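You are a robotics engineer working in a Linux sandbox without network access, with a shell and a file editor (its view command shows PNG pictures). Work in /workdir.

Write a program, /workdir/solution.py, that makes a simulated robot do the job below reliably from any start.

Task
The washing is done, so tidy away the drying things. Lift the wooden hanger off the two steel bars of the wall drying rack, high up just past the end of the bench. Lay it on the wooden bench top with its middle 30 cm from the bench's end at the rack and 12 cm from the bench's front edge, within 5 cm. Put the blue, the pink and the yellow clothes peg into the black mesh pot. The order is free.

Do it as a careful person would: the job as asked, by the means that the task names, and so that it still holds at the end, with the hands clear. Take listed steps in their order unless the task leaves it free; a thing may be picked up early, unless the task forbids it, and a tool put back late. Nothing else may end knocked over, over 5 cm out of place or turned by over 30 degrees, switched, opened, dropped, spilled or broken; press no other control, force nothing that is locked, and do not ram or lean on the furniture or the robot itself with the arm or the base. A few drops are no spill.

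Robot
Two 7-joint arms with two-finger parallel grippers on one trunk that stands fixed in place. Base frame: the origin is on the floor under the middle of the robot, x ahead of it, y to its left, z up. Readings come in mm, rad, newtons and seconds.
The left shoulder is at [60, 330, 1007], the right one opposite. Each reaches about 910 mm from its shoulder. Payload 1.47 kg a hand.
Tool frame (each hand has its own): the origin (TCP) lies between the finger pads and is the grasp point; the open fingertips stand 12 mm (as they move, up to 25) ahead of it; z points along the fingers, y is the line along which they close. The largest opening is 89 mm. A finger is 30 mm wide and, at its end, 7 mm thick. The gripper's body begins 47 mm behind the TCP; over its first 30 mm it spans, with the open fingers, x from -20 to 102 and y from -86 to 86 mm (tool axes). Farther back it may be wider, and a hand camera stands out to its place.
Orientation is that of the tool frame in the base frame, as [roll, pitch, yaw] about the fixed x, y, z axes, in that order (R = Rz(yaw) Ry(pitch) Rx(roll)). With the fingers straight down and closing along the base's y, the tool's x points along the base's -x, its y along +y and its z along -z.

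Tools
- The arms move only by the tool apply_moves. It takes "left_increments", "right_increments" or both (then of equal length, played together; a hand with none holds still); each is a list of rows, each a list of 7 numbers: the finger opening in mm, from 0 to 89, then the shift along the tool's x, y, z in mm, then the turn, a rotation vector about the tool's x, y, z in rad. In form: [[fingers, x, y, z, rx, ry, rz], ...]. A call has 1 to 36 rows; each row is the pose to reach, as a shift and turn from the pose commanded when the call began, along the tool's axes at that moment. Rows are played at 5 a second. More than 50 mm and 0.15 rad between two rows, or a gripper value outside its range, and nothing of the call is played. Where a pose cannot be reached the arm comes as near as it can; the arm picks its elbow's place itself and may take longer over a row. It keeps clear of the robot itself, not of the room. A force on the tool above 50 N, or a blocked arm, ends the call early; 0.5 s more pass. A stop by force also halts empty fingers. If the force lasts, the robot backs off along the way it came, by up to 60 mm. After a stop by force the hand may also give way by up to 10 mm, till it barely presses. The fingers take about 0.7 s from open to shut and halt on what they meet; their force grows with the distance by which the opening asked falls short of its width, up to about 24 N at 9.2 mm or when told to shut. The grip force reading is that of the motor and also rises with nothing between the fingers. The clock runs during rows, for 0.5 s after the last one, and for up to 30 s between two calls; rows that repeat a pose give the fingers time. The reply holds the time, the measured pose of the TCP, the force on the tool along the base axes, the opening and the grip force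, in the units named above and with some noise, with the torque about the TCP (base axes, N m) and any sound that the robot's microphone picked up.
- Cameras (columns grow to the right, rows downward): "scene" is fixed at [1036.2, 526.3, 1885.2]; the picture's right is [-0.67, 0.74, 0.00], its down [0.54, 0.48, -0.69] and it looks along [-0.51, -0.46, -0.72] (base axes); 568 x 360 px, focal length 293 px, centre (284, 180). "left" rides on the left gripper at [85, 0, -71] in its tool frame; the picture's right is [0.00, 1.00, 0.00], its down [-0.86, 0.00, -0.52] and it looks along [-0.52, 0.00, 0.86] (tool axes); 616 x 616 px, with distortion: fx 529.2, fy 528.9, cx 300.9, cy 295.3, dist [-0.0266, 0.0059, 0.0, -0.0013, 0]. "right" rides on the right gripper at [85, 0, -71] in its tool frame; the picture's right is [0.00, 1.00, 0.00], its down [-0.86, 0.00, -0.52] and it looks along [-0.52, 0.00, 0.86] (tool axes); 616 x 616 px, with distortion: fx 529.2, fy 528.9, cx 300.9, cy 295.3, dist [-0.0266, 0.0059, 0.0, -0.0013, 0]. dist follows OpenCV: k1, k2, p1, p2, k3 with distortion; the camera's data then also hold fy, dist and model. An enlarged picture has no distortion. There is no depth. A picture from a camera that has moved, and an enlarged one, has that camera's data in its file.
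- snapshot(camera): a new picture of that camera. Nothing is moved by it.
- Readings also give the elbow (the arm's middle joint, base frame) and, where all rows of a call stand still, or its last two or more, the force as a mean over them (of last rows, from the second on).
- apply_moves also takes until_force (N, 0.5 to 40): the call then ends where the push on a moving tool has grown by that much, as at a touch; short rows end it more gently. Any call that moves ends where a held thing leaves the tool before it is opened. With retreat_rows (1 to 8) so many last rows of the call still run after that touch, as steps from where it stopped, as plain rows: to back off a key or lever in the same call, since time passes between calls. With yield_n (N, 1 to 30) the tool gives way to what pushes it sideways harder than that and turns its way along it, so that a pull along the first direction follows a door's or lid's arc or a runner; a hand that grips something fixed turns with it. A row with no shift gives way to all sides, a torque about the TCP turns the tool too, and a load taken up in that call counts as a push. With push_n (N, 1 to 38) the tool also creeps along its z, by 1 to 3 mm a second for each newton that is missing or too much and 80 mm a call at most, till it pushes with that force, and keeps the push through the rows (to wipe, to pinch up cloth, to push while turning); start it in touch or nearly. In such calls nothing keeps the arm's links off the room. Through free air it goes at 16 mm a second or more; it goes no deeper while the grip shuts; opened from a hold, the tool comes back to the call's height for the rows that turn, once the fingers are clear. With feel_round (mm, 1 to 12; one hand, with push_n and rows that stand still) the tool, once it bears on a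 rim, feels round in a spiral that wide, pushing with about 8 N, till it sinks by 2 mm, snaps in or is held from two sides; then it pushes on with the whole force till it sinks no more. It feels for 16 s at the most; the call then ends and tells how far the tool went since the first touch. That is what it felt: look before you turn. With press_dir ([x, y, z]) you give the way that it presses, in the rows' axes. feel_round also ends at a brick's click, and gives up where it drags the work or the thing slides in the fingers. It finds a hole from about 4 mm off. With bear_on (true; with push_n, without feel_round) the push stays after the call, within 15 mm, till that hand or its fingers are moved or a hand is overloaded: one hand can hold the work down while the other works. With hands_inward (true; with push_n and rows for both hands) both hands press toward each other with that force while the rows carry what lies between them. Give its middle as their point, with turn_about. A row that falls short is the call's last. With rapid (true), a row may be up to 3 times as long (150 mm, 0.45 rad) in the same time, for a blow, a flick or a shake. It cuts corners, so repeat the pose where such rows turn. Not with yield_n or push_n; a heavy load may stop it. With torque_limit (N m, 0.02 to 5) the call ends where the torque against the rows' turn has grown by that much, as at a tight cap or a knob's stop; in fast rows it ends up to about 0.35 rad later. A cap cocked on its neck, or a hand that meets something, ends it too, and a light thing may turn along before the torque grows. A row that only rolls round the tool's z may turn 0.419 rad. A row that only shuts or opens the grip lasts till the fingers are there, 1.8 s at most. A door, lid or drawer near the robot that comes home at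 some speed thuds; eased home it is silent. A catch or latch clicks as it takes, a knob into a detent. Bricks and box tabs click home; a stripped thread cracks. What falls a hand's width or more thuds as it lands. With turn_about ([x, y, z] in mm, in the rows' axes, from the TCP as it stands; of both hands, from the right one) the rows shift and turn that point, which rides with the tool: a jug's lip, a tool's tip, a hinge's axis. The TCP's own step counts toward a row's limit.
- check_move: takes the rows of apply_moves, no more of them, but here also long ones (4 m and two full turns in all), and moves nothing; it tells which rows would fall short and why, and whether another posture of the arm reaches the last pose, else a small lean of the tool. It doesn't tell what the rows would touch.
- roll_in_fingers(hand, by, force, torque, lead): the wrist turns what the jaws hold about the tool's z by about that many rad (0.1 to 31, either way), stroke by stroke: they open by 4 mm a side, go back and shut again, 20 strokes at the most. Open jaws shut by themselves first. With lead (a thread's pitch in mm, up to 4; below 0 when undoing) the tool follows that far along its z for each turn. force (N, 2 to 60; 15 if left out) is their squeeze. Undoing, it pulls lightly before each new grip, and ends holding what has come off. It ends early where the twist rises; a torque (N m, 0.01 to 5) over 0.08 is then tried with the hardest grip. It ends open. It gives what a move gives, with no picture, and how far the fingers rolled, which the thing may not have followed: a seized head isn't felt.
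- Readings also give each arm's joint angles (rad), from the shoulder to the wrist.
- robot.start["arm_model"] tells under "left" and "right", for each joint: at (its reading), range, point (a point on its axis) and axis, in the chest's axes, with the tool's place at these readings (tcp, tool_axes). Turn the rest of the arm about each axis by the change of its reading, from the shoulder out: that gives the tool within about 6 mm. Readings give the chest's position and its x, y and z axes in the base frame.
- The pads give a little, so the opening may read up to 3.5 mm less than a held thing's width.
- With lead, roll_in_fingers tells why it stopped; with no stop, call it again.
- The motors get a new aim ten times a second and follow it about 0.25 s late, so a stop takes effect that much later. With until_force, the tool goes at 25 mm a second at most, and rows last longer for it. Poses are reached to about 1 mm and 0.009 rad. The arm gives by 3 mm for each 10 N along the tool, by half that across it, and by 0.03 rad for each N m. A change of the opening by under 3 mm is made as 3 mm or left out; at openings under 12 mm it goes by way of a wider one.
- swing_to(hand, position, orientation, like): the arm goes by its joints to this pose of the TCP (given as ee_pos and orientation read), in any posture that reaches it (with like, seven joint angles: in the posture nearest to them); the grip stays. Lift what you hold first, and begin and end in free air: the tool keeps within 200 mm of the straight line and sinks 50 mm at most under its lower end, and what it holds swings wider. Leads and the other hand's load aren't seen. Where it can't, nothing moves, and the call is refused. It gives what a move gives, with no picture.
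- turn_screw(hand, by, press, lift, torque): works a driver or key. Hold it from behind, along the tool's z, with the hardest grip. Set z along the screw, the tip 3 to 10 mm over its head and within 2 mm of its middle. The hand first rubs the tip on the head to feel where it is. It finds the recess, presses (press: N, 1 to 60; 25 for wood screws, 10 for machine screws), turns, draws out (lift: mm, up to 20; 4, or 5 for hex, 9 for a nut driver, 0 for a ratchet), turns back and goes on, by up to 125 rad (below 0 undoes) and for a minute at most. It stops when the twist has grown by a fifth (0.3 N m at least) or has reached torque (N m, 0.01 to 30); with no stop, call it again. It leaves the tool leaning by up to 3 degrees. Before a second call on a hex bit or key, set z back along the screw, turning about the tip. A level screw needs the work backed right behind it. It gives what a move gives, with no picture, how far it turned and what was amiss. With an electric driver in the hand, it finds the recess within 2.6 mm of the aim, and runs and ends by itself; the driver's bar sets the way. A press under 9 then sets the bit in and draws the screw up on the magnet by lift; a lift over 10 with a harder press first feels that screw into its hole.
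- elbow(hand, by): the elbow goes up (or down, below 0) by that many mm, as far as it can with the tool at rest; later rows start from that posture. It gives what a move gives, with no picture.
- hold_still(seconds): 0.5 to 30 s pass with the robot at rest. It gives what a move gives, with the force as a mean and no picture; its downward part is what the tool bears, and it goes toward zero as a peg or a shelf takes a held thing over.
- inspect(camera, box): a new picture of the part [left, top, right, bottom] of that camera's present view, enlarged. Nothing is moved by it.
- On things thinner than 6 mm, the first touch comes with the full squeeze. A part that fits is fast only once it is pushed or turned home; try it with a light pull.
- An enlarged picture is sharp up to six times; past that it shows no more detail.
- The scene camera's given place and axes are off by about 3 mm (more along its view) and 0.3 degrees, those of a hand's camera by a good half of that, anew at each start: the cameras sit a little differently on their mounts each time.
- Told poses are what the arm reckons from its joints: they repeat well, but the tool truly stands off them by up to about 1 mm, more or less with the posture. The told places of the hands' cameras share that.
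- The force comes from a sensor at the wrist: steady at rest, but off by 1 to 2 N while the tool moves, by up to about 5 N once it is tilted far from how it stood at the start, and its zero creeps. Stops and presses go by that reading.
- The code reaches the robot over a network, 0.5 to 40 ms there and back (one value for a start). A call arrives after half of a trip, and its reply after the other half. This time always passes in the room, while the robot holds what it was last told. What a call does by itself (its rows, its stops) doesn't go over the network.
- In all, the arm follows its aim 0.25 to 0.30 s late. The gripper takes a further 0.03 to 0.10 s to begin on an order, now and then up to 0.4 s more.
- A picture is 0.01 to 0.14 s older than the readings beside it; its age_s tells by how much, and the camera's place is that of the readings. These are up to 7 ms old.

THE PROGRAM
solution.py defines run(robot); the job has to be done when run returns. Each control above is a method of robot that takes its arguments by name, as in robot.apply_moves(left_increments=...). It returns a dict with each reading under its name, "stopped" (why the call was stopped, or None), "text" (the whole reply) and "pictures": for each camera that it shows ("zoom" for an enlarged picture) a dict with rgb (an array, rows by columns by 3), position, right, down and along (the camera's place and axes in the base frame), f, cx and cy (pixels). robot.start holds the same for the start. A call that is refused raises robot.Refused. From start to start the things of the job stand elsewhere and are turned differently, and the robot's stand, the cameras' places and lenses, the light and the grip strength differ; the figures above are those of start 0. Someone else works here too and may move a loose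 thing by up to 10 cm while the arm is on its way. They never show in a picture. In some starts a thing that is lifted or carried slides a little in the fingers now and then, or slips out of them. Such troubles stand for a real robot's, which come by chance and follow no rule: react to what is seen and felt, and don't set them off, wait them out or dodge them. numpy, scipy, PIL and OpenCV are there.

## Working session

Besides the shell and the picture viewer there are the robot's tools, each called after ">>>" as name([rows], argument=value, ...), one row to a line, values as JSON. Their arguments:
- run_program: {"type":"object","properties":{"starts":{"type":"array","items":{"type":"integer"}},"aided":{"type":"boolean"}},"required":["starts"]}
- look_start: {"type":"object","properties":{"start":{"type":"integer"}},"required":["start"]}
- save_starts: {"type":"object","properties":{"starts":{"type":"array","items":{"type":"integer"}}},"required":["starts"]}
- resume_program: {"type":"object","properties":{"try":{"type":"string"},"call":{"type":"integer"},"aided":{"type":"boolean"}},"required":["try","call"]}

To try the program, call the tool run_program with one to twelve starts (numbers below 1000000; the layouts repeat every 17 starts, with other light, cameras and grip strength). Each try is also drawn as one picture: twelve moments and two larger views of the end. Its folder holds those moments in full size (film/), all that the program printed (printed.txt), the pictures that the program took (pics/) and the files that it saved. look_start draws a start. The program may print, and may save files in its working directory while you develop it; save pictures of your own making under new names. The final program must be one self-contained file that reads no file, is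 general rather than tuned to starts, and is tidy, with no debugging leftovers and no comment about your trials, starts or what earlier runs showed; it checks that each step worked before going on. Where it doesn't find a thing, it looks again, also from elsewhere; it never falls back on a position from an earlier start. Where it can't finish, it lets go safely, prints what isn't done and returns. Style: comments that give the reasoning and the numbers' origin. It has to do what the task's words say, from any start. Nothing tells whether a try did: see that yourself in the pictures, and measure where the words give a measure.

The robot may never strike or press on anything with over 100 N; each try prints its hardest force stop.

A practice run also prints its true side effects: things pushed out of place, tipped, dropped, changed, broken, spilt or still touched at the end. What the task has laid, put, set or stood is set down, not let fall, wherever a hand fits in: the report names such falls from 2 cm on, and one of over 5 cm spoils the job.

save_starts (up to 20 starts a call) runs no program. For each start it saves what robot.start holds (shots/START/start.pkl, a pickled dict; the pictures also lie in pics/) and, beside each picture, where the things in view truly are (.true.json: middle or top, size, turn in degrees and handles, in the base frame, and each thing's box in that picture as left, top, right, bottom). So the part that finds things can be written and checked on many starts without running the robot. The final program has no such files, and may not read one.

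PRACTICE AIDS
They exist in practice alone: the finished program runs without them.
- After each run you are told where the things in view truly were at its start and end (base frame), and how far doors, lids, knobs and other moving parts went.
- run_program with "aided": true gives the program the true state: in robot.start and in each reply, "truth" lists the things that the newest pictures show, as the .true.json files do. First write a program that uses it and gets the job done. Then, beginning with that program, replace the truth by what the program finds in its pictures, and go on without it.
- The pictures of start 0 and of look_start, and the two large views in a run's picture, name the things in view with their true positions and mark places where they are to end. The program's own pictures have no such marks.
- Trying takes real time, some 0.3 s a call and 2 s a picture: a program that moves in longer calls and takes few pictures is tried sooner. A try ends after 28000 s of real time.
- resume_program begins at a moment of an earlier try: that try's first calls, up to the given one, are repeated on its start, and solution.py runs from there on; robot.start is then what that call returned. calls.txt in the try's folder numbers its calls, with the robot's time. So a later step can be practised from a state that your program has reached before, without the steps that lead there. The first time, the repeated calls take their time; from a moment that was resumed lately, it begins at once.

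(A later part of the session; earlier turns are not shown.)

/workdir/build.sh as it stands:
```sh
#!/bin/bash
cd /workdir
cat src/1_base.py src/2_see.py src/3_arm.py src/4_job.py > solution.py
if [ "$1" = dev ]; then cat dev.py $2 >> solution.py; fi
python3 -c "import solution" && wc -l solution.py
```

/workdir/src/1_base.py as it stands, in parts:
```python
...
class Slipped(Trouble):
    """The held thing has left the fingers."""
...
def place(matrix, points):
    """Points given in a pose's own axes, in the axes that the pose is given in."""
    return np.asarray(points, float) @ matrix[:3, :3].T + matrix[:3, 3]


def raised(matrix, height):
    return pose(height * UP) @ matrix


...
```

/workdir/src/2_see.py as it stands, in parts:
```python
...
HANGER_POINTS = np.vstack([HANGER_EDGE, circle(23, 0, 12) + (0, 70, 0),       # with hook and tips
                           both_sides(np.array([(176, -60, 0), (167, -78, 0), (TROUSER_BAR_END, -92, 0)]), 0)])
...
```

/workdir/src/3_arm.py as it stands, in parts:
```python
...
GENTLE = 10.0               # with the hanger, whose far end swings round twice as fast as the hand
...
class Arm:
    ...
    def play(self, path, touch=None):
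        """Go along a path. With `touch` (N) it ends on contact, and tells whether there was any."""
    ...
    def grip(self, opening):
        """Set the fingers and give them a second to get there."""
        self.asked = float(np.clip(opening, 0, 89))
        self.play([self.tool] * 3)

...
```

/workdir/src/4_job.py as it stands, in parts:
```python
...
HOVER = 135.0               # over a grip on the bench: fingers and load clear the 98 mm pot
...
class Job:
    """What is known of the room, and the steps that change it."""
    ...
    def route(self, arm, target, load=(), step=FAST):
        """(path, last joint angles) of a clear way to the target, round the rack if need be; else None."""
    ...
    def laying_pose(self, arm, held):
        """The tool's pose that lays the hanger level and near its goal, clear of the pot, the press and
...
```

```bash
cd /workdir && cat src/1_base.py; cat tmc2.py
```

```text
"""Put three clothes pegs into the mesh pot, then lay the hanger from the rack on the bench.

The left hand measures the bench and clears the pegs, which may lie where the hanger is to go.
The right hand, which starts beneath the rack, then fetches the hanger. Each thing is found in the
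hand cameras' pictures, looked at once more just before it is touched, and checked afterwards.

Lengths are in mm; a pose is a 4 x 4 matrix. The bench frame has its origin on the bench top, at
the corner of the front edge and the rack end: x runs toward the wall, y along the front edge.
"""
import itertools
from collections import Counter, namedtuple
from contextlib import contextmanager, suppress
from operator import itemgetter

import cv2
import numpy as np
from scipy.optimize import least_squares
from scipy.spatial.distance import cdist
from scipy.spatial.transform import Rotation

UP = np.array([0.0, 0.0, 1.0])
FIRST = itemgetter(0)       # ranks (score, thing) pairs

# The furniture as boxes (lowest and highest corner) in the bench frame, triangulated from pictures.
# Where the bench stands relative to the robot is measured each time.
BENCH_HEIGHT = 850.0
BENCH = ((0, 0, -BENCH_HEIGHT), (760, 1500, 0))
FURNITURE = (((325, 50, 0), (740, 640, 67)),             # the press, its dial and its open lid
             ((400, 60, 0), (740, 130, 78)),
             ((465, 100, 0), (740, 600, 490)),
             ((201, -737, 578), (217, -61, 594)),        # the rack's two bars and the arm that bears them
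             ((463, -737, 578), (479, -61, 594)),
             ((170, -80, 562), (760, -64, 578)),
             ((430, -650, 350), (495, -420, 600)))       # the towel on the far bar
RACK_CORNER = np.array([170.0, -61.0, 586.0])            # the part that the right arm has to go round
RACK_MIDDLE = np.array([340.0, -160.0, 595.0])           # between the bars' free ends, just over them

# The task: 12 cm from the front edge, 30 cm from the end, within 5 cm.
HANGER_GOAL = np.array([120.0, 300.0])
HANGER_TOLERANCE = 50.0
COLOURS = ("blue", "pink", "yellow")

# The things' own sizes, measured in pictures.
POT_RADIUS, POT_HEIGHT = 40.0, 98.0
PEG_HEIGHT = 10.0
PEG_BOX = ((-30, -14, 0), (30, 14, 28))                  # however it lies
HANGER_THICKNESS = 11.0
# Half of the hanger's wooden bow. The origin is the middle of the hanger's bounding box, x runs
# along the trouser bar and y toward the hook.
BOW_OUTER = np.array([(0, 25.5), (10, 25), (30, 18.4), (45, 10.4), (60, 2), (120, -31), (172, -58)])
BOW_INNER = np.array([(0, -14), (20, -14.5), (35, -17), (48, -21), (60, -27), (120, -57.4), (162, -77)])
TROUSER_BAR_Y, TROUSER_BAR_RADIUS, TROUSER_BAR_END = -89.0, 4.0, 163.0


class Trouble(Exception):
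    """A step did not work out; the message says how."""


class Slipped(Trouble):
    """The held thing has left the fingers."""


# ---------------------------------------------------------------- poses

def pose(position=(0, 0, 0), turn=(0, 0, 0)):
    """The pose with this position and rotation vector."""
    matrix = np.eye(4)
    matrix[:3, :3] = cv2.Rodrigues(np.array(turn, float))[0]
    matrix[:3, 3] = position
    return matrix


def turn_of(matrix):
    return Rotation.from_matrix(matrix[:3, :3]).as_rotvec()


def inverse(matrix):
    return np.linalg.inv(matrix)


def place(matrix, points):
    """Points given in a pose's own axes, in the axes that the pose is given in."""
    return np.asarray(points, float) @ matrix[:3, :3].T + matrix[:3, 3]


def raised(matrix, height):
    return pose(height * UP) @ matrix


def heading(matrix):
    return np.arctan2(matrix[1, 0], matrix[0, 0])


def gap(first, second):
    """Distance and angle between two poses."""
    step = inverse(first) @ second
    return np.linalg.norm(step[:3, 3]), np.linalg.norm(turn_of(step))


def pointing(azimuth, lean, sideways=0.0):
    """Tool attitude, in degrees: fingers down, camera toward the azimuth, then the fingers swung
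    by `lean` toward the camera's side and by `sideways` along their closing line."""
    azimuth, lean, sideways = np.radians([azimuth, lean, sideways])
    return (pose(turn=(0, 0, azimuth)) @ pose(turn=(sideways, 0, 0)) @ pose(turn=(0, -lean, 0))
            @ pose(turn=(np.pi, 0, 0)))


def pinch(azimuth, lean, sideways, depth):
    """Tool pose that pinches the origin, with the pads' lowest corner `depth` below it. An upright
    pad, 30 mm wide, bears with its middle; the more it leans, the nearer to that corner it bears."""
    attitude = pointing(azimuth, lean, sideways)
    corner = place(pointing(azimuth, 0), (lean / 4 - 15, 0, depth - 14 * abs(np.sin(np.radians(sideways)))))
    return pose(corner - place(attitude, (-15, 0, 25))) @ attitude


def grid(*axes):
    return np.stack(np.meshgrid(*axes, indexing="ij"), -1).reshape(-1, len(axes)).astype(float)


def span(half, step):
    return np.arange(-half, half + step / 2, step)


def circle(radius, height, count):
    angles = np.arange(count) * 2 * np.pi / count
    return np.column_stack([radius * np.cos(angles), radius * np.sin(angles), np.full(count, height)])


def fingertip(opening):
    """How far the tips stand ahead of the TCP. They swing on 55 mm links: 12 mm when wide open,
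    25 mm at an opening of 18 mm."""
    return np.sqrt(55.0 ** 2 - (opening / 2 - 9) ** 2) - 30.0


def finger_corners(opening, side):
    """Corners of one finger's pad (30 x 7 mm, 38 mm long) and of the links behind it."""
    tip, half = fingertip(opening), opening / 2
    section = ((half, tip), (half + 7, tip), (half + 12, tip - 30), (half + 32, tip - 58),
               (half + 42, tip - 80), (half, tip - 38))
    return np.array([(x, side * y, z) for y, z in section for x in (-15, 15)])


def hand_points(opening):
    """Points on the hand's skin, in tool axes: the fingers first, then the camera and the body."""
    parts = []
    for side in (-1, 1):
        corners = finger_corners(opening, side)[:10:2]
        outline = np.vstack([np.linspace(a, b, 6) for a, b in zip(corners, corners[1:])])
        parts += [outline + (shift, 0, 0) for shift in (0, 15, 30)]
    parts.append(grid(np.linspace(-20, 102, 9), span(45, 15), (-47, -77, -110)))
    parts += [circle(62, height, 20) for height in range(-100, -221, -20)]
    return np.vstack(parts)


def box_gap(points, low, high):
    """Distance of each point from a box; below 0 inside it."""
    beyond = np.maximum(np.subtract(low, points), np.subtract(points, high))
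    return np.linalg.norm(np.maximum(beyond, 0), axis=1) + np.minimum(beyond.max(1), 0)


import re,sys
ARGS=sys.argv[1:];sys.argv=sys.argv[:1]
exec(open('dry.py').read().split("if __name__")[0])
from multiprocessing import Pool
cv2.setNumThreads(1)
LOG={int(f.split('start')[1].split('/')[0])%17:f for f in sorted(glob.glob('runs/01[256]_start*/log.txt')+glob.glob('runs/020_start*/log.txt'))}
def trial(c):
    s,d,a,yaw=c;t0=time.time()
    j=mk(s);T=truth(s);Rt=j.right
    j.bench=pose(corner(s)+850*UP+(3,-3,0),(0,0,-np.pi/4))
    j.pot=pose([t for t in T if t['name']=='pen pot'][0]['centre'][:2]+[850])
    Rt.joints=np.array(eval(re.search(r'SWING.*\n.* q(\[.*?\])',open(LOG[s]).read().split('>> move_hanger')[1])[1]));Rt.tool=Rt.chain(Rt.joints)[0]
    H=j.hanger=pose(corner(s)+850*UP,(0,0,-np.pi/4))@pose((d,a,594),(0,0,np.radians(yaw)))@pose(turn=(np.radians(-9.7 if a<-135 else -3),0,0))
    pre=''
    try: g=j.choose_grip(Rt,'hanger',H,j.hanger_grips(47,(16,12)),40)
    except Trouble:
      try:
        g=j.choose_grip(Rt,'hanger',H,j.hanger_grips(47,(9,),(52,40,28)),40);t=H@g.pose;Rt.asked=54;j.go(Rt,raised(t,40));Rt.move(t)
        pre=f's{-place(g.pose,(-15,0,25))[0]:.0f}/{np.degrees(np.arccos(-g.pose[2,2])):.0f} '
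        sh=pose((340-place(inverse(j.bench),H[:3,3])[0])*j.bench[:3,0]);Rt.move(sh@t);H=j.hanger=sh@H;Rt.move(raised(Rt.tool,35));pre+=f'r{reach(Rt)} '
        g=j.choose_grip(Rt,'hanger',H,j.hanger_grips(47,(16,12)),40)
      except Trouble: return pre+'NONE'
    t=H@g.pose;Rt.asked=54;j.go(Rt,raised(t,40));Rt.move(t);Rt.asked=0;Rt.move(raised(t,40));j.hanger=None
    held=inverse(g.pose);lean=np.degrees(np.arccos(-g.pose[2,2]));c=place(g.pose,(-15,0,25))
    try: lp=j.laying_pose(Rt,held);ok=f' y{np.degrees(heading(inverse(j.bench)@lp@held)):<3.0f}'
    except Trouble: ok='!'
    return pre+f'{-c[0]:2.0f}/{-c[2]:2.0f}/{lean:2.0f}{ok}'
if __name__=='__main__':
    P=Pool(2);D=(285,300,315,335,375)
    for s in map(int,ARGS[0].split(',')):
        for a,yaw in eval(ARGS[1]):
            print(f'{s:2d} a{a:4d} y{yaw:3d}','|'.join(P.map(trial,[(s,d,a,yaw) for d in D],1)),flush=True)
```

```bash
cd /workdir && ./build.sh && time python3 tmc2.py 1,3,7,16,13 "[(-153,0)]"
```

```text
1290 solution.py
 1 a-153 y  0 s29/55 r625 67/16/51 y90 |s29/55 r625 67/16/51 y90 |s29/55 r625 67/16/51 y90 |67/16/51 y90 |67/16/51 y90 
 3 a-153 y  0 s30/51 r626 67/16/49 y66 |s30/51 r626 67/16/49 y66 |s30/51 r626 67/16/49 y66 |67/16/49 y66 |67/16/49 y66 
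 7 a-153 y  0 s31/49 r622 68/16/47 y84 |s31/49 r622 68/16/47 y84 |s31/49 r622 68/16/47 y84 |68/16/47 y84 |68/16/47 y84 
16 a-153 y  0 s31/49 r623 68/16/47 y90 |s31/49 r623 68/16/47 y90 |s43/47 r630 68/16/47 y90 |68/16/47 y90 |68/16/47 y90 
13 a-153 y  0 s31/49 r622 68/16/47 y90 |s31/49 r622 68/16/47 y90 |s31/49 r622 68/16/47 y90 |68/16/47 y90 |68/16/47 y90 
real	0m29.255s
user	0m53.325s
sys	0m0.121s
```

```bash
cd /workdir && ./build.sh dev
```

```text
1358 solution.py
```

>>> run_program(starts=[7007,7010,6002,5002,7003])

```text
start 7007: the program ran to its end; ended at 207 s after 100 calls; force stops 0; side effects: none; picture: runs/031_start7007/film.png
truly, at the start (base frame, mm): clothes peg middle [613.0, 29.0, 855.0], turned 111.0 degrees; pen pot middle [781.0, 207.0, 899.0], turned -172.0 degrees; clothes peg middle [556.0, 200.0, 855.0], turned -45.0 degrees; clothes peg middle [511.0, -56.0, 855.0], turned -31.0 degrees; wooden hanger middle [397.0, -345.0, 1444.0], turned -45.0 degrees; folding bench right end top [576.0, 131.0, 850.0], turned -135.0 degrees; press heat dial middle [638.0, -239.0, 920.0], turned to 0.0 degrees (shut 0.0, open 210.0); press plug middle [822.0, -511.0, 1000.0], turned -135.0 degrees; press cord middle [795.0, -481.0, 883.0]
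truly, at the end (base frame, mm): clothes peg middle [780.0, 207.0, 859.0], turned 171.0 degrees; pen pot middle [781.0, 207.0, 899.0], turned -172.0 degrees; clothes peg middle [783.0, 211.0, 886.0], turned 0.0 degrees; clothes peg middle [777.0, 212.0, 870.0], turned 1.0 degrees; wooden hanger middle [573.0, 125.0, 856.0], turned 21.0 degrees; folding bench right end top [576.0, 131.0, 850.0], turned -135.0 degrees; press heat dial middle [638.0, -239.0, 920.0], turned to 0.0 degrees (shut 0.0, open 210.0); press plug middle [822.0, -511.0, 1000.0], turned -135.0 degrees
truly, parts that move: press heat dial turns from 0 (shut) to 210 (open) degrees: 0 at the start, 0 to 0 on the way, 0 at the end; press head turns from 0 (shut) to 62 (open) degrees: 61.9 at the start, 61.9 to 61.9 on the way, 61.9 at the end; brushes drawer slides from 0 (shut) to 336 (open) mm: 0 at the start, 0 to 0 on the way, 0 at the end
Done: the pegs are in the pot, and the hanger lies 6 mm from its goal.

start 7010: the program ran to its end; ended at 212 s after 104 calls; force stops 0; side effects: none; picture: runs/031_start7010/film.png
truly, at the start (base frame, mm): clothes peg middle [675.0, 145.0, 855.0], turned 177.0 degrees; pen pot middle [739.0, 244.0, 899.0], turned -8.0 degrees; clothes peg middle [564.0, 183.0, 855.0], turned 67.0 degrees; clothes peg middle [423.0, 1.0, 855.0], turned -137.0 degrees; wooden hanger middle [361.0, -381.0, 1444.0], turned -45.0 degrees; folding bench right end top [541.0, 95.0, 850.0], turned -135.0 degrees; press heat dial middle [602.0, -274.0, 920.0], turned to 0.0 degrees (shut 0.0, open 210.0); press plug middle [786.0, -546.0, 1000.0], turned -135.0 degrees; press cord middle [759.0, -516.0, 883.0]
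truly, at the end (base frame, mm): clothes peg middle [741.0, 246.0, 870.0], turned 167.0 degrees; pen pot middle [739.0, 244.0, 899.0], turned -8.0 degrees; clothes peg middle [733.0, 236.0, 881.0], turned -22.0 degrees; clothes peg middle [740.0, 248.0, 859.0], turned 158.0 degrees; wooden hanger middle [536.0, 87.0, 856.0], turned 45.0 degrees; folding bench right end top [541.0, 95.0, 850.0], turned -135.0 degrees; press heat dial middle [602.0, -274.0, 920.0], turned to 0.0 degrees (shut 0.0, open 210.0); press plug middle [786.0, -546.0, 1000.0], turned -135.0 degrees
truly, parts that move: press heat dial turns from 0 (shut) to 210 (open) degrees: 0 at the start, 0 to 0 on the way, 0 at the end; press head turns from 0 (shut) to 62 (open) degrees: 61.9 at the start, 61.9 to 61.9 on the way, 61.9 at the end; brushes drawer slides from 0 (shut) to 336 (open) mm: 0 at the start, 0 to 0 on the way, 0 at the end
Done: the pegs are in the pot, and the hanger lies 7 mm from its goal.

start 6002: the program ran to its end; ended at 213 s after 101 calls; force stops 0; side effects: none; picture: runs/031_start6002/film.png
truly, at the start (base frame, mm): clothes peg middle [580.0, 216.0, 855.0], turned -151.0 degrees; pen pot middle [729.0, 325.0, 899.0], turned 146.0 degrees; clothes peg middle [555.0, 128.0, 855.0], turned 33.0 degrees; clothes peg middle [559.0, 33.0, 855.0], turned -106.0 degrees; wooden hanger middle [432.0, -310.0, 1444.0], turned -45.0 degrees; folding bench right end top [612.0, 166.0, 850.0], turned -135.0 degrees; press heat dial middle [673.0, -204.0, 920.0], turned to 0.0 degrees (shut 0.0, open 210.0)
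truly, at the end (base frame, mm): clothes peg middle [727.0, 316.0, 877.0], turned 156.0 degrees; pen pot middle [729.0, 325.0, 899.0], turned 146.0 degrees; clothes peg middle [731.0, 321.0, 859.0], turned 30.0 degrees; clothes peg middle [730.0, 332.0, 870.0], turned -17.0 degrees; wooden hanger middle [606.0, 158.0, 856.0], turned 46.0 degrees; folding bench right end top [612.0, 166.0, 850.0], turned -135.0 degrees; press heat dial middle [673.0, -204.0, 920.0], turned to 0.0 degrees (shut 0.0, open 210.0); press plug middle [857.0, -475.0, 1000.0], turned -135.0 degrees; press cord middle [830.0, -446.0, 883.0]
truly, parts that move: press heat dial turns from 0 (shut) to 210 (open) degrees: 0 at the start, 0 to 0 on the way, 0 at the end; softener drawer slides from 0 (shut) to 336 (open) mm: 0 at the start, 0 to 0 on the way, 0 at the end; press head turns from 0 (shut) to 62 (open) degrees: 61.9 at the start, 61.9 to 61.9 on the way, 61.9 at the end; brushes drawer slides from 0 (shut) to 336 (open) mm: 0 at the start, 0 to 0 on the way, 0 at the end
Done: the pegs are in the pot, and the hanger lies 6 mm from its goal.

start 5002: the program ran to its end; ended at 210 s after 100 calls; force stops 0; side effects: none; picture: runs/031_start5002/film.png
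truly, at the start (base frame, mm): clothes peg middle [663.0, 318.0, 855.0], turned 68.0 degrees; pen pot middle [735.0, 219.0, 899.0], turned 160.0 degrees; clothes peg middle [540.0, 169.0, 855.0], turned 81.0 degrees; clothes peg middle [596.0, 141.0, 855.0], turned 50.0 degrees; wooden hanger middle [397.0, -345.0, 1444.0], turned -45.0 degrees; folding bench right end top [576.0, 131.0, 850.0], turned -135.0 degrees; press heat dial middle [638.0, -239.0, 920.0], turned to 0.0 degrees (shut 0.0, open 210.0); press plug middle [822.0, -511.0, 1000.0], turned -135.0 degrees; press cord middle [795.0, -481.0, 883.0]
truly, at the end (base frame, mm): clothes peg middle [737.0, 218.0, 881.0], turned -18.0 degrees; pen pot middle [736.0, 219.0, 899.0], turned 160.0 degrees; clothes peg middle [738.0, 219.0, 859.0], turned -171.0 degrees; clothes peg middle [733.0, 220.0, 870.0], turned 129.0 degrees; wooden hanger middle [574.0, 124.0, 856.0], turned 24.0 degrees; folding bench right end top [576.0, 131.0, 850.0], turned -135.0 degrees; press heat dial middle [638.0, -239.0, 920.0], turned to 0.0 degrees (shut 0.0, open 210.0); press plug middle [822.0, -511.0, 1000.0], turned -135.0 degrees
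truly, parts that move: press heat dial turns from 0 (shut) to 210 (open) degrees: 0 at the start, 0 to 0 on the way, 0 at the end; press head turns from 0 (shut) to 62 (open) degrees: 61.9 at the start, 61.9 to 61.9 on the way, 61.9 at the end; brushes drawer slides from 0 (shut) to 336 (open) mm: 0 at the start, 0 to 0 on the way, 0 at the end
Done: the pegs are in the pot, and the hanger lies 7 mm from its goal.

start 7003: the program ran to its end; ended at 209 s after 102 calls; force stops 0; side effects: none; picture: runs/031_start7003/film.png
truly, at the start (base frame, mm): clothes peg middle [553.0, 156.0, 855.0], turned -56.0 degrees; pen pot middle [727.0, 314.0, 899.0], turned -164.0 degrees; clothes peg middle [576.0, -81.0, 855.0], turned 129.0 degrees; clothes peg middle [490.0, -50.0, 855.0], turned 143.0 degrees; wooden hanger middle [397.0, -416.0, 1444.0], turned -45.0 degrees; folding bench right end top [576.0, 60.0, 850.0], turned -135.0 degrees; press heat dial middle [638.0, -310.0, 920.0], turned to 0.0 degrees (shut 0.0, open 210.0); press head middle [902.0, -237.0, 1138.0], turned to 61.9 degrees (shut 0.0, open 62.0); linen press middle [877.0, -212.0, 915.0], turned -135.0 degrees
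truly, at the end (base frame, mm): clothes peg middle [728.0, 317.0, 859.0], turned -20.0 degrees; pen pot middle [727.0, 314.0, 899.0], turned -164.0 degrees; clothes peg middle [728.0, 318.0, 870.0], turned -179.0 degrees; clothes peg middle [727.0, 304.0, 880.0], turned 163.0 degrees; wooden hanger middle [571.0, 56.0, 856.0], turned 45.0 degrees; folding bench right end top [576.0, 60.0, 850.0], turned -135.0 degrees; press heat dial middle [638.0, -310.0, 920.0], turned to 0.0 degrees (shut 0.0, open 210.0)
truly, parts that move: press heat dial turns from 0 (shut) to 210 (open) degrees: 0 at the start, 0 to 0 on the way, 0 at the end; press head turns from 0 (shut) to 62 (open) degrees: 61.9 at the start, 61.9 to 61.9 on the way, 61.9 at the end; brushes drawer slides from 0 (shut) to 336 (open) mm: 0 at the start, 0 to 0 on the way, 0 at the end; softener drawer slides from 0 (shut) to 336 (open) mm: 0 at the start, 0 to 0 on the way, 0 at the end
Done: the pegs are in the pot, and the hanger lies 6 mm from its goal.
```

```bash
cd /workdir; cat faults.py; for s in 7003 7007; do echo == $s; sed -n '/>> move_hanger/,$p' runs/031_start$s/log.txt | cut -c1-210 | head -48; done; grep -h NOTE runs/031*/log.txt
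```

```text
# ======== DEV ONLY: own faults, to exercise the recovery code
_rng=np.random.default_rng();_done=Counter()
def _once(k,n=1):
    _done[k]+=1;return _done[k]<=n
def _sh(r):
    a=_rng.uniform(0,6.28);return np.array([r*np.cos(a),r*np.sin(a),0])
_pick=Job.pick_peg
def _pick2(self,c):
    if _once('belief'+c):
        p=self.pegs[c];P=pose(_sh(_rng.uniform(30,100)))@p.pose@pose(turn=(0,0,_rng.uniform(-.6,.6)))
        if self.on_free_top(P[:3,3]) and np.linalg.norm((P-self.pot)[:2,3])>90: self.pegs[c]=p._replace(pose=P);print('Fault: belief of',c,(P-p.pose)[:2,3])
    return _pick(self,c)
Job.pick_peg=_pick2
_drop=Job.drop_in_pot
def _drop2(self,c,peg):
    if c=='pink' and _once('pegslip'):
        print('Fault: peg let fall');a=self.left;a.move(a.tool@pose(turn=(.5,0,0)));a.grip(40);a.grip(0);raise Slipped('fault')
    if _once('pot'+c):
        s=_sh(_rng.uniform(30,100));s=s if s[0]<0 else -s;print('Fault: belief of pot',s);self.pot=pose(s)@self.pot
    return _drop(self,c,peg)
Job.drop_in_pot=_drop2
_lay=Job.lay_hanger
def _lay2(self,arm,held):
    if _once('rackslip'):
        print('Fault: hanger let fall on the rack');arm.move(raised(arm.tool,-15));arm.grip(50);arm.move(raised(arm.tool,15));arm.grip(0);raise Slipped('fault')
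    if _once('benchslip'):
        t=self.laying_pose(arm,held);self.go(arm,raised(t,HOVER),[place(held,HANGER_POINTS)])
        s=self.bench[:3,:3]@(_rng.uniform(0,50),_rng.uniform(-90,-50),0);arm.move(pose(s)@raised(t,60)@pose(turn=(inverse(t)[:3,:3]@UP)*_rng.uniform(-.3,.3)))
        print('Fault: hanger let fall on the bench');arm.grip(50);arm.grip(0);raise Slipped('fault')
    return _lay(self,arm,held)
Job.lay_hanger=_lay2
== 7003
>> move_hanger
      [69] t134.7 l n20 [ 308.6  643.2 1199.5] op31.6 F[-0.1, -0.1, 0.0] q[-0.091, -0.216, -0.668, 1.534, -0.134, 1.784, 0.12] 
      [70] t137.7 r n12 [ 283.   -33.7 1046.8] op88.7 F[0.3, 0.1, 0.3] q[-1.635, 0.426, 2.665, 2.176, -0.199, 1.349, 0.182] 
      [71] t140.7 SWING r n1 [282.6, -33.8, 1047.2] q[0.098, -0.497, 0.661, 2.171, 0.305, 1.379, -0.288] like[0.11, -0.49, 0.66, 2.17, 0.3, 1.38, -0.28] None
      [72] t143.4 SWING r n1 [194.5, -150.1, 1539.5] q[0.492, -0.644, 0.305, 1.152, -0.216, 1.634, 0.333] like[0.52, -0.64, 0.31, 1.15, -0.24, 1.64, 0.35] None
      [73] t147.2 r n12 [ 283.3 -331.5 1540.9] op88.7 F[0.5, -0.1, -0.2] q[0.0, -0.555, 0.304, 1.115, -0.59, 1.744, 0.52] 
      [74] snap right
   fit_hanger (1.00, [ 396.5 -414.9 1444.3] rot[-11.    1.  -44.9])  (0.0s)
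   find_hanger (1.00, [ 396.5 -414.9 1444.3] rot[-11.    1.  -44.9])  (0.2s)
   choose_grip hanger ([-75.1 -20.3  12. ] rot[180. -47.  27.], 54)  (0.2s)
   choose_grip hanger ([-75.1 -20.3  12. ] rot[180. -47.  27.], 54)  (0.2s)
      [75] t149.8 r n7 [ 330.7 -374.7 1501.2] op54.1 F[0.4, -0.2, 0.0] q[0.073, -0.304, 0.113, 0.836, -0.44, 1.963, 0.134] 
      [76] snap right
   fit_hanger (1.00, [ 396.1 -415.5 1445.5] rot[ -9.    0.5 -44.9])  (0.0s)
   find_hanger (1.00, [ 396.1 -415.5 1445.5] rot[ -9.    0.5 -44.9])  (0.1s)
   fit_hanger (1.00, [ 395.9 -414.8 1445. ] rot[ -9.8   0.6 -44.8])  (0.0s)
      [77] t151.5 r n3 [ 330.3 -374.8 1485.6] op54.1 F[0.4, -0.3, 0.1] q[0.096, -0.412, 0.073, 1.028, -0.405, 1.871, 0.164] 
      [78] t153.4 r n3 [ 330.  -374.9 1461. ] op54.1 F[0.4, -0.1, 0.0] q[0.154, -0.531, 0.035, 1.244, -0.407, 1.777, 0.213] 
      [79] t155.3 r n5 [ 330.  -375.  1461.2] op29.6 F[0.5, 0.1, 0.2] q[0.154, -0.531, 0.035, 1.244, -0.407, 1.777, 0.211] 
      [80] t157.3 r n7 [ 330.  -374.8 1501.1] op29.6 F[0.5, -0.1, -0.6] q[0.117, -0.33, 0.073, 0.867, -0.422, 1.941, 0.145] 
      [81] snap right
   fit_hanger (1.00, [ 395.5 -415.  1485.3] rot[ -9.7   0.4 -45. ])  (0.0s)
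   hanger_in_hand [43.1 17.1 63.2] rot[153.2 -40.   37.5]  (0.1s)
   laying_pose [531.4 -12.1 876.3] rot[-179.3  -46.9   72.3]  (1.0s)
      [82] t163.9 r n24 [ 268.7 -152.2 1499.9] op29.6 F[0.6, -0.1, -0.4] q[0.398, -0.367, 0.239, 0.888, -0.073, 1.887, -0.028] 
      [83] t169.2 r n24 [ 305.6  -64.6 1356.2] op29.6 F[0.7, -0.3, -0.2] q[0.614, -0.623, 0.093, 1.728, 0.134, 1.346, -0.243] 
      [84] t174.6 r n24 [ 424.6  -23.4 1163.6] op29.6 F[0.3, -0.1, -0.2] q[0.752, -0.456, -0.143, 2.194, 0.377, 0.791, -0.721] 
      [85] t179.3 r n21 [ 531.4  -12.4 1011.6] op29.6 F[0.4, -0.1, -0.3] q[0.881, 0.007, -0.433, 2.133, 1.051, 0.672, -1.562] 
      [86] snap right
      [87] snap right
   fit_hanger (1.00, [ 569.5   54.6 1000.5] rot[ 0.6 -0.4 45.1])  (0.0s)
   hanger_in_hand [43.5 16.4 62.5] rot[154.1 -39.7  36.8]  (0.1s)
   laying_pose [531.8 -11.8 876.2] rot[-179.6  -46.2   72.1]  (1.1s)
      [88] t182.0 r n3 [ 531.6  -11.6 1011.2] op29.6 F[0.2, -0.1, -0.3] q[0.883, 0.01, -0.431, 2.128, 1.035, 0.668, -1.548] 
>> set_down
      [89] t188.3 r n6 [532.3 -12.1 878.2] op29.6 F[0.2, -0.1, 0.6] q[0.873, 0.271, -0.422, 2.169, 1.508, 0.642, -2.028] stopped in row 5 (right hand): the force on the tool changed by as much as was asked; the
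      [90] t190.0 r n5 [532.3 -12.1 878.2] op45.2 F[0.1, 0.0, 0.4] q[0.873, 0.271, -0.422, 2.169, 1.508, 0.642, -2.028] 
      [91] t191.1 r n3 [532.4 -12.2 913.4] op45.2 F[0.4, -0.1, 0.3] q[0.883, 0.19, -0.431, 2.173, 1.386, 0.632, -1.908] 
      [92] t192.7 r n5 [ 531.9  -12.2 1009.5] op45.2 F[0.4, -0.1, 0.4] q[0.89, 0.012, -0.438, 2.133, 1.049, 0.665, -1.566] 
>> survey
      [93] t196.8 r n18 [ 430.5 -329.9 1045.3] op45.2 F[0.6, 0.1, 0.3] q[0.38, -0.391, -0.314, 2.182, -0.126, 1.335, 0.113] 
      [94] t202.3 l n24 [ 365.1  -30.  1272.1] op31.6 F[0.6, 0.1, -0.1] q[0.628, -0.3, 0.218, 1.655, -0.012, 1.269, 0.141] 
      [95] t203.4 l n3 [ 338.7  -53.8 1275.6] op31.6 F[0.2, 0.0, 0.2] q[0.66, -0.316, 0.246, 1.67, 0.014, 1.234, 0.127] 
      [96] snap left
      [97] t205.4 l n7 [ 446.6   51.5 1275.3] op31.6 F[-0.1, 0.2, 0.2] q[0.579, -0.29, -0.005, 1.653, 0.113, 1.25, -0.227] 
      [98] snap left
      [99] t207.4 l n7 [ 551.2  159.5 1275.2] op31.6 F[0.0, -0.1, 0.5] q[0.473, -0.105, -0.236, 1.457, 0.258, 1.321, -0.553] 
      [100] snap left
== 7007
>> move_hanger
      [69] t136.7 l n24 [ 307.2  641.1 1200.8] op31.6 F[0.0, -0.2, -0.4] q[-0.386, -0.197, -0.426, 1.552, -0.087, 1.77, 0.08] 
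      [70] t140.1 r n14 [ 221.6    3.1 1045.2] op88.8 F[0.4, 0.2, 0.2] q[0.195, -0.538, 0.728, 2.173, 0.356, 1.393, -0.333] 
      [71] t142.3 SWING r n1 [163.9, -117.4, 1540.5] q[0.34, -0.567, 0.529, 0.979, -0.29, 1.761, 0.463] like[0.36, -0.57, 0.53, 0.99, -0.31, 1.76, 0.47] None
      [72] t145.1 r n11 [ 286.8 -261.6 1539.6] op88.8 F[0.3, 0.1, 0.1] q[-0.145, -0.468, 0.571, 0.976, -0.614, 1.84, 0.616] 
      [73] snap right
   fit_hanger (1.00, [ 397.7 -344.4 1445.2] rot[-10.2   0.7 -45. ])  (0.0s)
   find_hanger (1.00, [ 397.7 -344.4 1445.2] rot[-10.2   0.7 -45. ])  (0.2s)
   choose_grip hanger ([-75.5 -20.5  11.7] rot[180. -49.  27.], 54)  (0.4s)
   choose_grip hanger ([-75.5 -20.5  11.7] rot[180. -49.  27.], 54)  (0.4s)
      [74] t148.2 r n7 [ 332.2 -303.9 1502. ] op54.0 F[0.2, 0.2, 0.1] q[-0.054, -0.293, 0.387, 0.826, -0.461, 1.974, 0.279] 
      [75] snap right
   fit_hanger (1.00, [ 397.2 -344.4 1445.7] rot[ -8.9   0.5 -45. ])  (0.0s)
   find_hanger (1.00, [ 397.2 -344.4 1445.7] rot[ -8.9   0.5 -45. ])  (0.1s)
   fit_hanger (1.00, [ 397.  -344.  1445.6] rot[ -9.2   0.3 -44.9])  (0.0s)
      [76] t150.0 r n3 [ 330.3 -303.8 1485.5] op54.0 F[0.1, 0.1, 0.1] q[-0.002, -0.433, 0.288, 1.068, -0.401, 1.845, 0.302] 
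      [77] t151.9 r n3 [ 330.6 -304.  1460.7] op54.0 F[0.1, 0.3, 0.1] q[0.028, -0.529, 0.243, 1.251, -0.372, 1.765, 0.33] 
      [78] t153.9 r n5 [ 330.5 -304.  1460.8] op29.7 F[0.9, 0.1, 2.6] q[0.03, -0.531, 0.243, 1.257, -0.374, 1.761, 0.33] 
      [79] t155.7 r n6 [ 330.7 -304.  1500.5] op29.7 F[0.1, 0.2, -0.5] q[-0.042, -0.337, 0.347, 0.888, -0.429, 1.932, 0.283] 
      [80] snap right
   fit_hanger (1.00, [ 398.  -343.8 1483.9] rot[ -9.1  -0.  -45.3])  (0.0s)
   hanger_in_hand [41.2 15.4 66.7] rot[152.3 -41.6  38.3]  (0.0s)
   laying_pose [509.6  76.3 875.8] rot[-179.9  -48.5   48.7]  (1.0s)
      [81] t162.4 r n24 [ 214.2 -105.3 1500.5] op29.7 F[0.4, -0.2, -0.4] q[0.295, -0.426, 0.443, 0.906, -0.063, 1.874, 0.101] 
      [82] t167.8 r n24 [ 264.4  -14.1 1346.8] op29.7 F[0.1, 0.0, -0.2] q[0.499, -0.689, 0.328, 1.805, 0.086, 1.237, 0.049] 
      [83] t173.2 r n24 [ 389.1   49.5 1164.7] op29.7 F[0.0, -0.1, -0.5] q[0.531, -0.463, 0.295, 2.262, 0.169, 0.534, -0.093] 
      [84] t178.2 r n22 [ 508.6   75.7 1009.9] op29.7 F[0.3, -0.2, -0.1] q[0.649, 0.061, 0.162, 2.211, 0.768, 0.038, -0.794] 
      [85] snap right
   find_pot (0.27, [583.7 157.4 850. ] rot[  0.    0.  -44.7])  (0.3s)
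      [86] snap right
   fit_hanger (0.97, [569.6 122.5 990.7] rot[-0.5  5.1 22.2])  (0.0s)
   hanger_in_hand [35.9 15.  69.1] rot[150.4 -46.3  40. ]  (0.1s)
   laying_pose [509.   77.9 876. ] rot[177.6 -53.1  49.5]  (1.0s)
      [87] t180.9 r n3 [ 509.6   78.2 1010.5] op29.7 F[0.2, -0.1, -0.3] q[0.552, 0.103, 0.346, 2.135, 1.372, -0.089, -1.384] 
>> set_down
      [88] t187.2 r n6 [509.5  78.4 877.3] op29.7 F[0.2, -0.2, 0.6] q[1.066, 0.361, -0.3, 2.014, 2.623, 0.18, -2.594] stopped in row 6 (right hand): the force on the tool changed by as much as was asked; the 
      [89] t189.0 r n5 [509.5  78.4 877.3] op45.1 F[0.1, -0.1, 0.4] q[1.066, 0.361, -0.298, 2.014, 2.623, 0.18, -2.595] 
      [90] t190.2 r n3 [509.5  78.4 912.9] op45.1 F[0.4, 0.1, 0.5] q[1.031, 0.293, -0.243, 2.0, 2.512, 0.096, -2.498] 
      [91] t191.9 r n5 [ 509.4   78.6 1009.8] op45.1 F[0.4, -0.1, 0.6] q[0.757, 0.105, 0.133, 2.11, 1.492, -0.066, -1.489] 
>> survey
      [92] t195.8 r n16 [ 430.2 -330.2 1045.8] op45.1 F[0.4, -0.1, 0.2] q[0.22, -0.374, -0.183, 2.178, -0.07, 1.337, 0.066] 
      [93] t201.1 l n23 [ 340.6   14.4 1275.7] op31.6 F[0.3, -0.8, 1.5] q[0.344, -0.506, 0.325, 1.798, 0.22, 1.285, -0.112] 
      [94] snap left
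      [95] t203.1 l n7 [ 448.5  120.9 1275.3] op31.6 F[0.2, -0.8, 1.5] q[0.298, -0.389, 0.066, 1.731, 0.244, 1.3, -0.421] 
      [96] snap left
      [97] t205.2 l n7 [ 553.1  227.3 1275.6] op31.6 F[0.1, -0.7, 1.5] q[0.222, -0.127, -0.157, 1.471, 0.339, 1.377, -0.716] 
      [98] snap left
      [99] t207.2 l n7 [ 658.8  333.6 1274.8] op31.6 F[0.1, -0.8, 1.6] q[-0.028, 0.386, -0.276, 0.803, 0.572, 1.649, -0.915] 
```

View /workdir/runs/031_start7003/film.png

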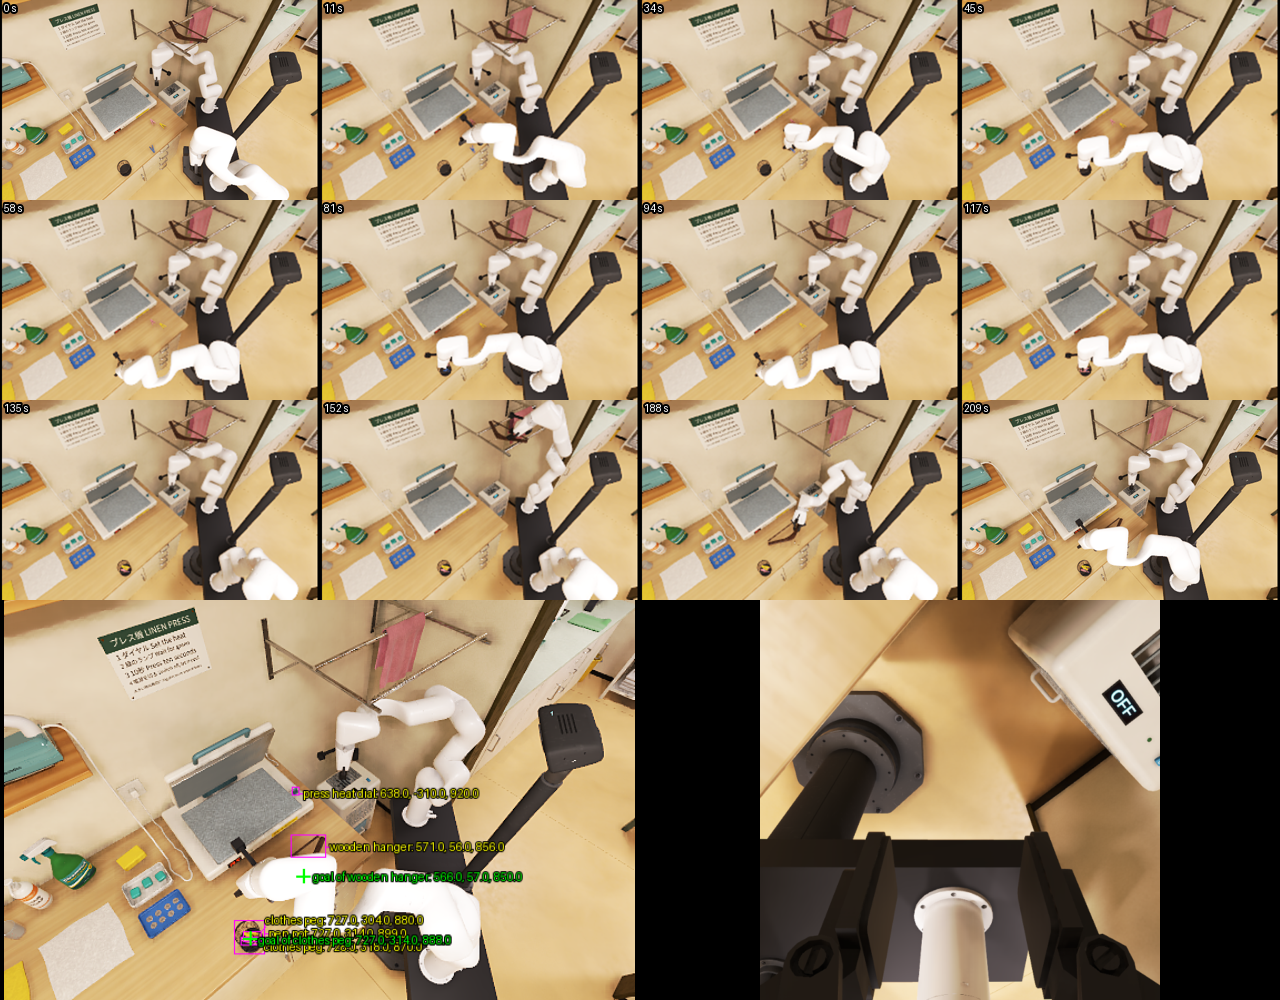

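```bash
cd /workdir && cat > faults2.py <<'EOF'

# ======== DEV ONLY: own fault, to exercise the reaction to a hanger that falls back on the rack
import os as _os
_rng=np.random.default_rng(int.from_bytes(_os.urandom(4),'big'));_done=Counter()
_lay=Job.lay_hanger
def _lay2(self,arm,held):
    _done['rack']+=1
    if _done['rack']<=2 and arm is self.right:
        t=self.laying_pose(arm,held)
        way=self.route(arm,raised(t,HOVER),[place(held,HANGER_POINTS)],GENTLE)[0]
        k=int(_rng.integers(1,7))
        arm.play(way[:k]);print('Fault: hanger let fall over the rack after',k,'rows')
        arm.grip(50);arm.grip(0);raise Slipped('fault')
    return _lay(self,arm,held)
Job.lay_hanger=_lay2
EOF
./build.sh dev faults2.py
```

```text
1373 solution.py
```

>>> run_program(starts=[7007,6002,7003,7010], aided=true)

```text
start 7007: the program ran to its end; ended at 335 s after 163 calls; force stops 0; side effects: none; picture: runs/032_start7007/film.png
truly, at the start (base frame, mm): clothes peg middle [613.0, 29.0, 855.0], turned 111.0 degrees; pen pot middle [781.0, 207.0, 899.0], turned -172.0 degrees; clothes peg middle [556.0, 200.0, 855.0], turned -45.0 degrees; clothes peg middle [511.0, -56.0, 855.0], turned -31.0 degrees; wooden hanger middle [397.0, -345.0, 1444.0], turned -45.0 degrees; folding bench right end top [576.0, 131.0, 850.0], turned -135.0 degrees; press heat dial middle [638.0, -239.0, 920.0], turned to 0.0 degrees (shut 0.0, open 210.0); press plug middle [822.0, -511.0, 1000.0], turned -135.0 degrees; press cord middle [795.0, -481.0, 883.0]
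truly, at the end (base frame, mm): clothes peg middle [786.0, 207.0, 859.0], turned -177.0 degrees; pen pot middle [782.0, 207.0, 899.0], turned -172.0 degrees; clothes peg middle [780.0, 219.0, 883.0], turned 2.0 degrees; clothes peg middle [773.0, 203.0, 870.0], turned -43.0 degrees; wooden hanger middle [426.0, -290.0, 1439.0], turned -35.0 degrees; folding bench right end top [576.0, 131.0, 850.0], turned -135.0 degrees; press heat dial middle [638.0, -239.0, 920.0], turned to 0.0 degrees (shut 0.0, open 210.0); press plug middle [822.0, -511.0, 1000.0], turned -135.0 degrees
truly, parts that move: press heat dial turns from 0 (shut) to 210 (open) degrees: 0 at the start, 0 to 0 on the way, 0 at the end; press head turns from 0 (shut) to 62 (open) degrees: 61.9 at the start, 61.9 to 61.9 on the way, 61.9 at the end
Fault: hanger let fall over the rack after 2 rows
The hanger: fault.
Fault: hanger let fall over the rack after 4 rows
The hanger: fault.
The hanger: no grip on it is within reach and clear of the other things.
The hanger: no grip on it is within reach and clear of the other things.
The hanger: no grip on it is within reach and clear of the other things.
The hanger: no grip on it is within reach and clear of the other things.
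Not done: the hanger does not lie at its place.

start 6002: the program ran to its end; ended at 242 s after 121 calls; force stops 0; side effects: none; picture: runs/032_start6002/film.png
truly, at the start (base frame, mm): clothes peg middle [580.0, 216.0, 855.0], turned -151.0 degrees; pen pot middle [729.0, 325.0, 899.0], turned 146.0 degrees; clothes peg middle [555.0, 128.0, 855.0], turned 33.0 degrees; clothes peg middle [559.0, 33.0, 855.0], turned -106.0 degrees; wooden hanger middle [432.0, -310.0, 1444.0], turned -45.0 degrees; folding bench right end top [612.0, 166.0, 850.0], turned -135.0 degrees; press heat dial middle [673.0, -204.0, 920.0], turned to 0.0 degrees (shut 0.0, open 210.0)
truly, at the end (base frame, mm): clothes peg middle [729.0, 327.0, 881.0], turned 178.0 degrees; pen pot middle [729.0, 325.0, 899.0], turned 146.0 degrees; clothes peg middle [725.0, 320.0, 859.0], turned 11.0 degrees; clothes peg middle [727.0, 324.0, 870.0], turned 8.0 degrees; wooden hanger middle [442.0, -249.0, 1441.0], turned -35.0 degrees; folding bench right end top [612.0, 166.0, 850.0], turned -135.0 degrees
truly, parts that move: press heat dial turns from 0 (shut) to 210 (open) degrees: 0 at the start, 0 to 0 on the way, 0 at the end; softener drawer slides from 0 (shut) to 336 (open) mm: 0 at the start, 0 to 0 on the way, 0 at the end; press head turns from 0 (shut) to 62 (open) degrees: 61.9 at the start, 61.9 to 61.9 on the way, 61.9 at the end
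Fault: hanger let fall over the rack after 1 rows
The hanger: fault.
Fault: hanger let fall over the rack after 5 rows
The hanger: fault.
The hanger: no grip on it is within reach and clear of the other things.
The hanger: no grip on it is within reach and clear of the other things.
Stopped: the right arm fell short by 423 mm and 1.04 rad.
Not done: the hanger does not lie at its place.

start 7003: the program ran to its end; ended at 380 s after 200 calls; force stops 0; side effects: spare hanger tipped; spare hanger on the floor; spare hanger was dropped, not set down; picture: runs/032_start7003/film.png
truly, at the start (base frame, mm): clothes peg middle [553.0, 156.0, 855.0], turned -56.0 degrees; pen pot middle [727.0, 314.0, 899.0], turned -164.0 degrees; clothes peg middle [576.0, -81.0, 855.0], turned 129.0 degrees; clothes peg middle [490.0, -50.0, 855.0], turned 143.0 degrees; wooden hanger middle [397.0, -416.0, 1444.0], turned -45.0 degrees; folding bench right end top [576.0, 60.0, 850.0], turned -135.0 degrees; press heat dial middle [638.0, -310.0, 920.0], turned to 0.0 degrees (shut 0.0, open 210.0); press head middle [902.0, -237.0, 1138.0], turned to 61.9 degrees (shut 0.0, open 62.0); linen press middle [877.0, -212.0, 915.0], turned -135.0 degrees
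truly, at the end (base frame, mm): pen pot middle [727.0, 314.0, 899.0], turned -164.0 degrees; clothes peg middle [729.0, 305.0, 880.0], turned 172.0 degrees; clothes peg middle [727.0, 325.0, 882.0], turned -164.0 degrees; wooden hanger middle [406.0, -438.0, 6.0], turned 54.0 degrees; folding bench right end top [576.0, 60.0, 850.0], turned -135.0 degrees; press heat dial middle [638.0, -310.0, 920.0], turned to 0.0 degrees (shut 0.0, open 210.0)
truly, parts that move: press heat dial turns from 0 (shut) to 210 (open) degrees: 0 at the start, 0 to 0 on the way, 0 at the end; press head turns from 0 (shut) to 62 (open) degrees: 61.9 at the start, 61.9 to 61.9 on the way, 61.9 at the end; brushes drawer slides from 0 (shut) to 336 (open) mm: 0 at the start, 0 to 0 on the way, 0 at the end; softener drawer slides from 0 (shut) to 336 (open) mm: 0 at the start, 0 to 0 on the way, 0 at the end
Fault: hanger let fall over the rack after 1 rows
The hanger: fault.
Fault: hanger let fall over the rack after 6 rows
The hanger: fault.
The hanger: it is not on the rack.
The hanger: it is not on the rack.
The hanger: it is not on the rack.
Not done: the hanger does not lie at its place.

start 7010: the program ran to its end; ended at 360 s after 175 calls; force stops 0; side effects: none; picture: runs/032_start7010/film.png
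truly, at the start (base frame, mm): clothes peg middle [675.0, 145.0, 855.0], turned 177.0 degrees; pen pot middle [739.0, 244.0, 899.0], turned -8.0 degrees; clothes peg middle [564.0, 183.0, 855.0], turned 67.0 degrees; clothes peg middle [423.0, 1.0, 855.0], turned -137.0 degrees; wooden hanger middle [361.0, -381.0, 1444.0], turned -45.0 degrees; folding bench right end top [541.0, 95.0, 850.0], turned -135.0 degrees; press heat dial middle [602.0, -274.0, 920.0], turned to 0.0 degrees (shut 0.0, open 210.0); press plug middle [786.0, -546.0, 1000.0], turned -135.0 degrees; press cord middle [759.0, -516.0, 883.0]
truly, at the end (base frame, mm): clothes peg middle [741.0, 234.0, 867.0], turned 169.0 degrees; pen pot middle [740.0, 244.0, 899.0], turned -8.0 degrees; clothes peg middle [741.0, 253.0, 881.0], turned -139.0 degrees; clothes peg middle [747.0, 250.0, 859.0], turned 153.0 degrees; wooden hanger middle [404.0, -335.0, 1438.0], turned -27.0 degrees; folding bench right end top [541.0, 95.0, 850.0], turned -135.0 degrees
truly, parts that move: press heat dial turns from 0 (shut) to 210 (open) degrees: 0 at the start, 0 to 0 on the way, 0 at the end; press head turns from 0 (shut) to 62 (open) degrees: 61.9 at the start, 61.9 to 61.9 on the way, 61.9 at the end
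Fault: hanger let fall over the rack after 5 rows
The hanger: fault.
The hanger: no grip on it is within reach and clear of the other things.
The hanger: no grip on it is within reach and clear of the other things.
The hanger: no grip on it is within reach and clear of the other things.
The hanger: no grip on it is within reach and clear of the other things.
Fault: hanger let fall over the rack after 1 rows
The hanger: fault.
Not done: the hanger does not lie at its place.
```

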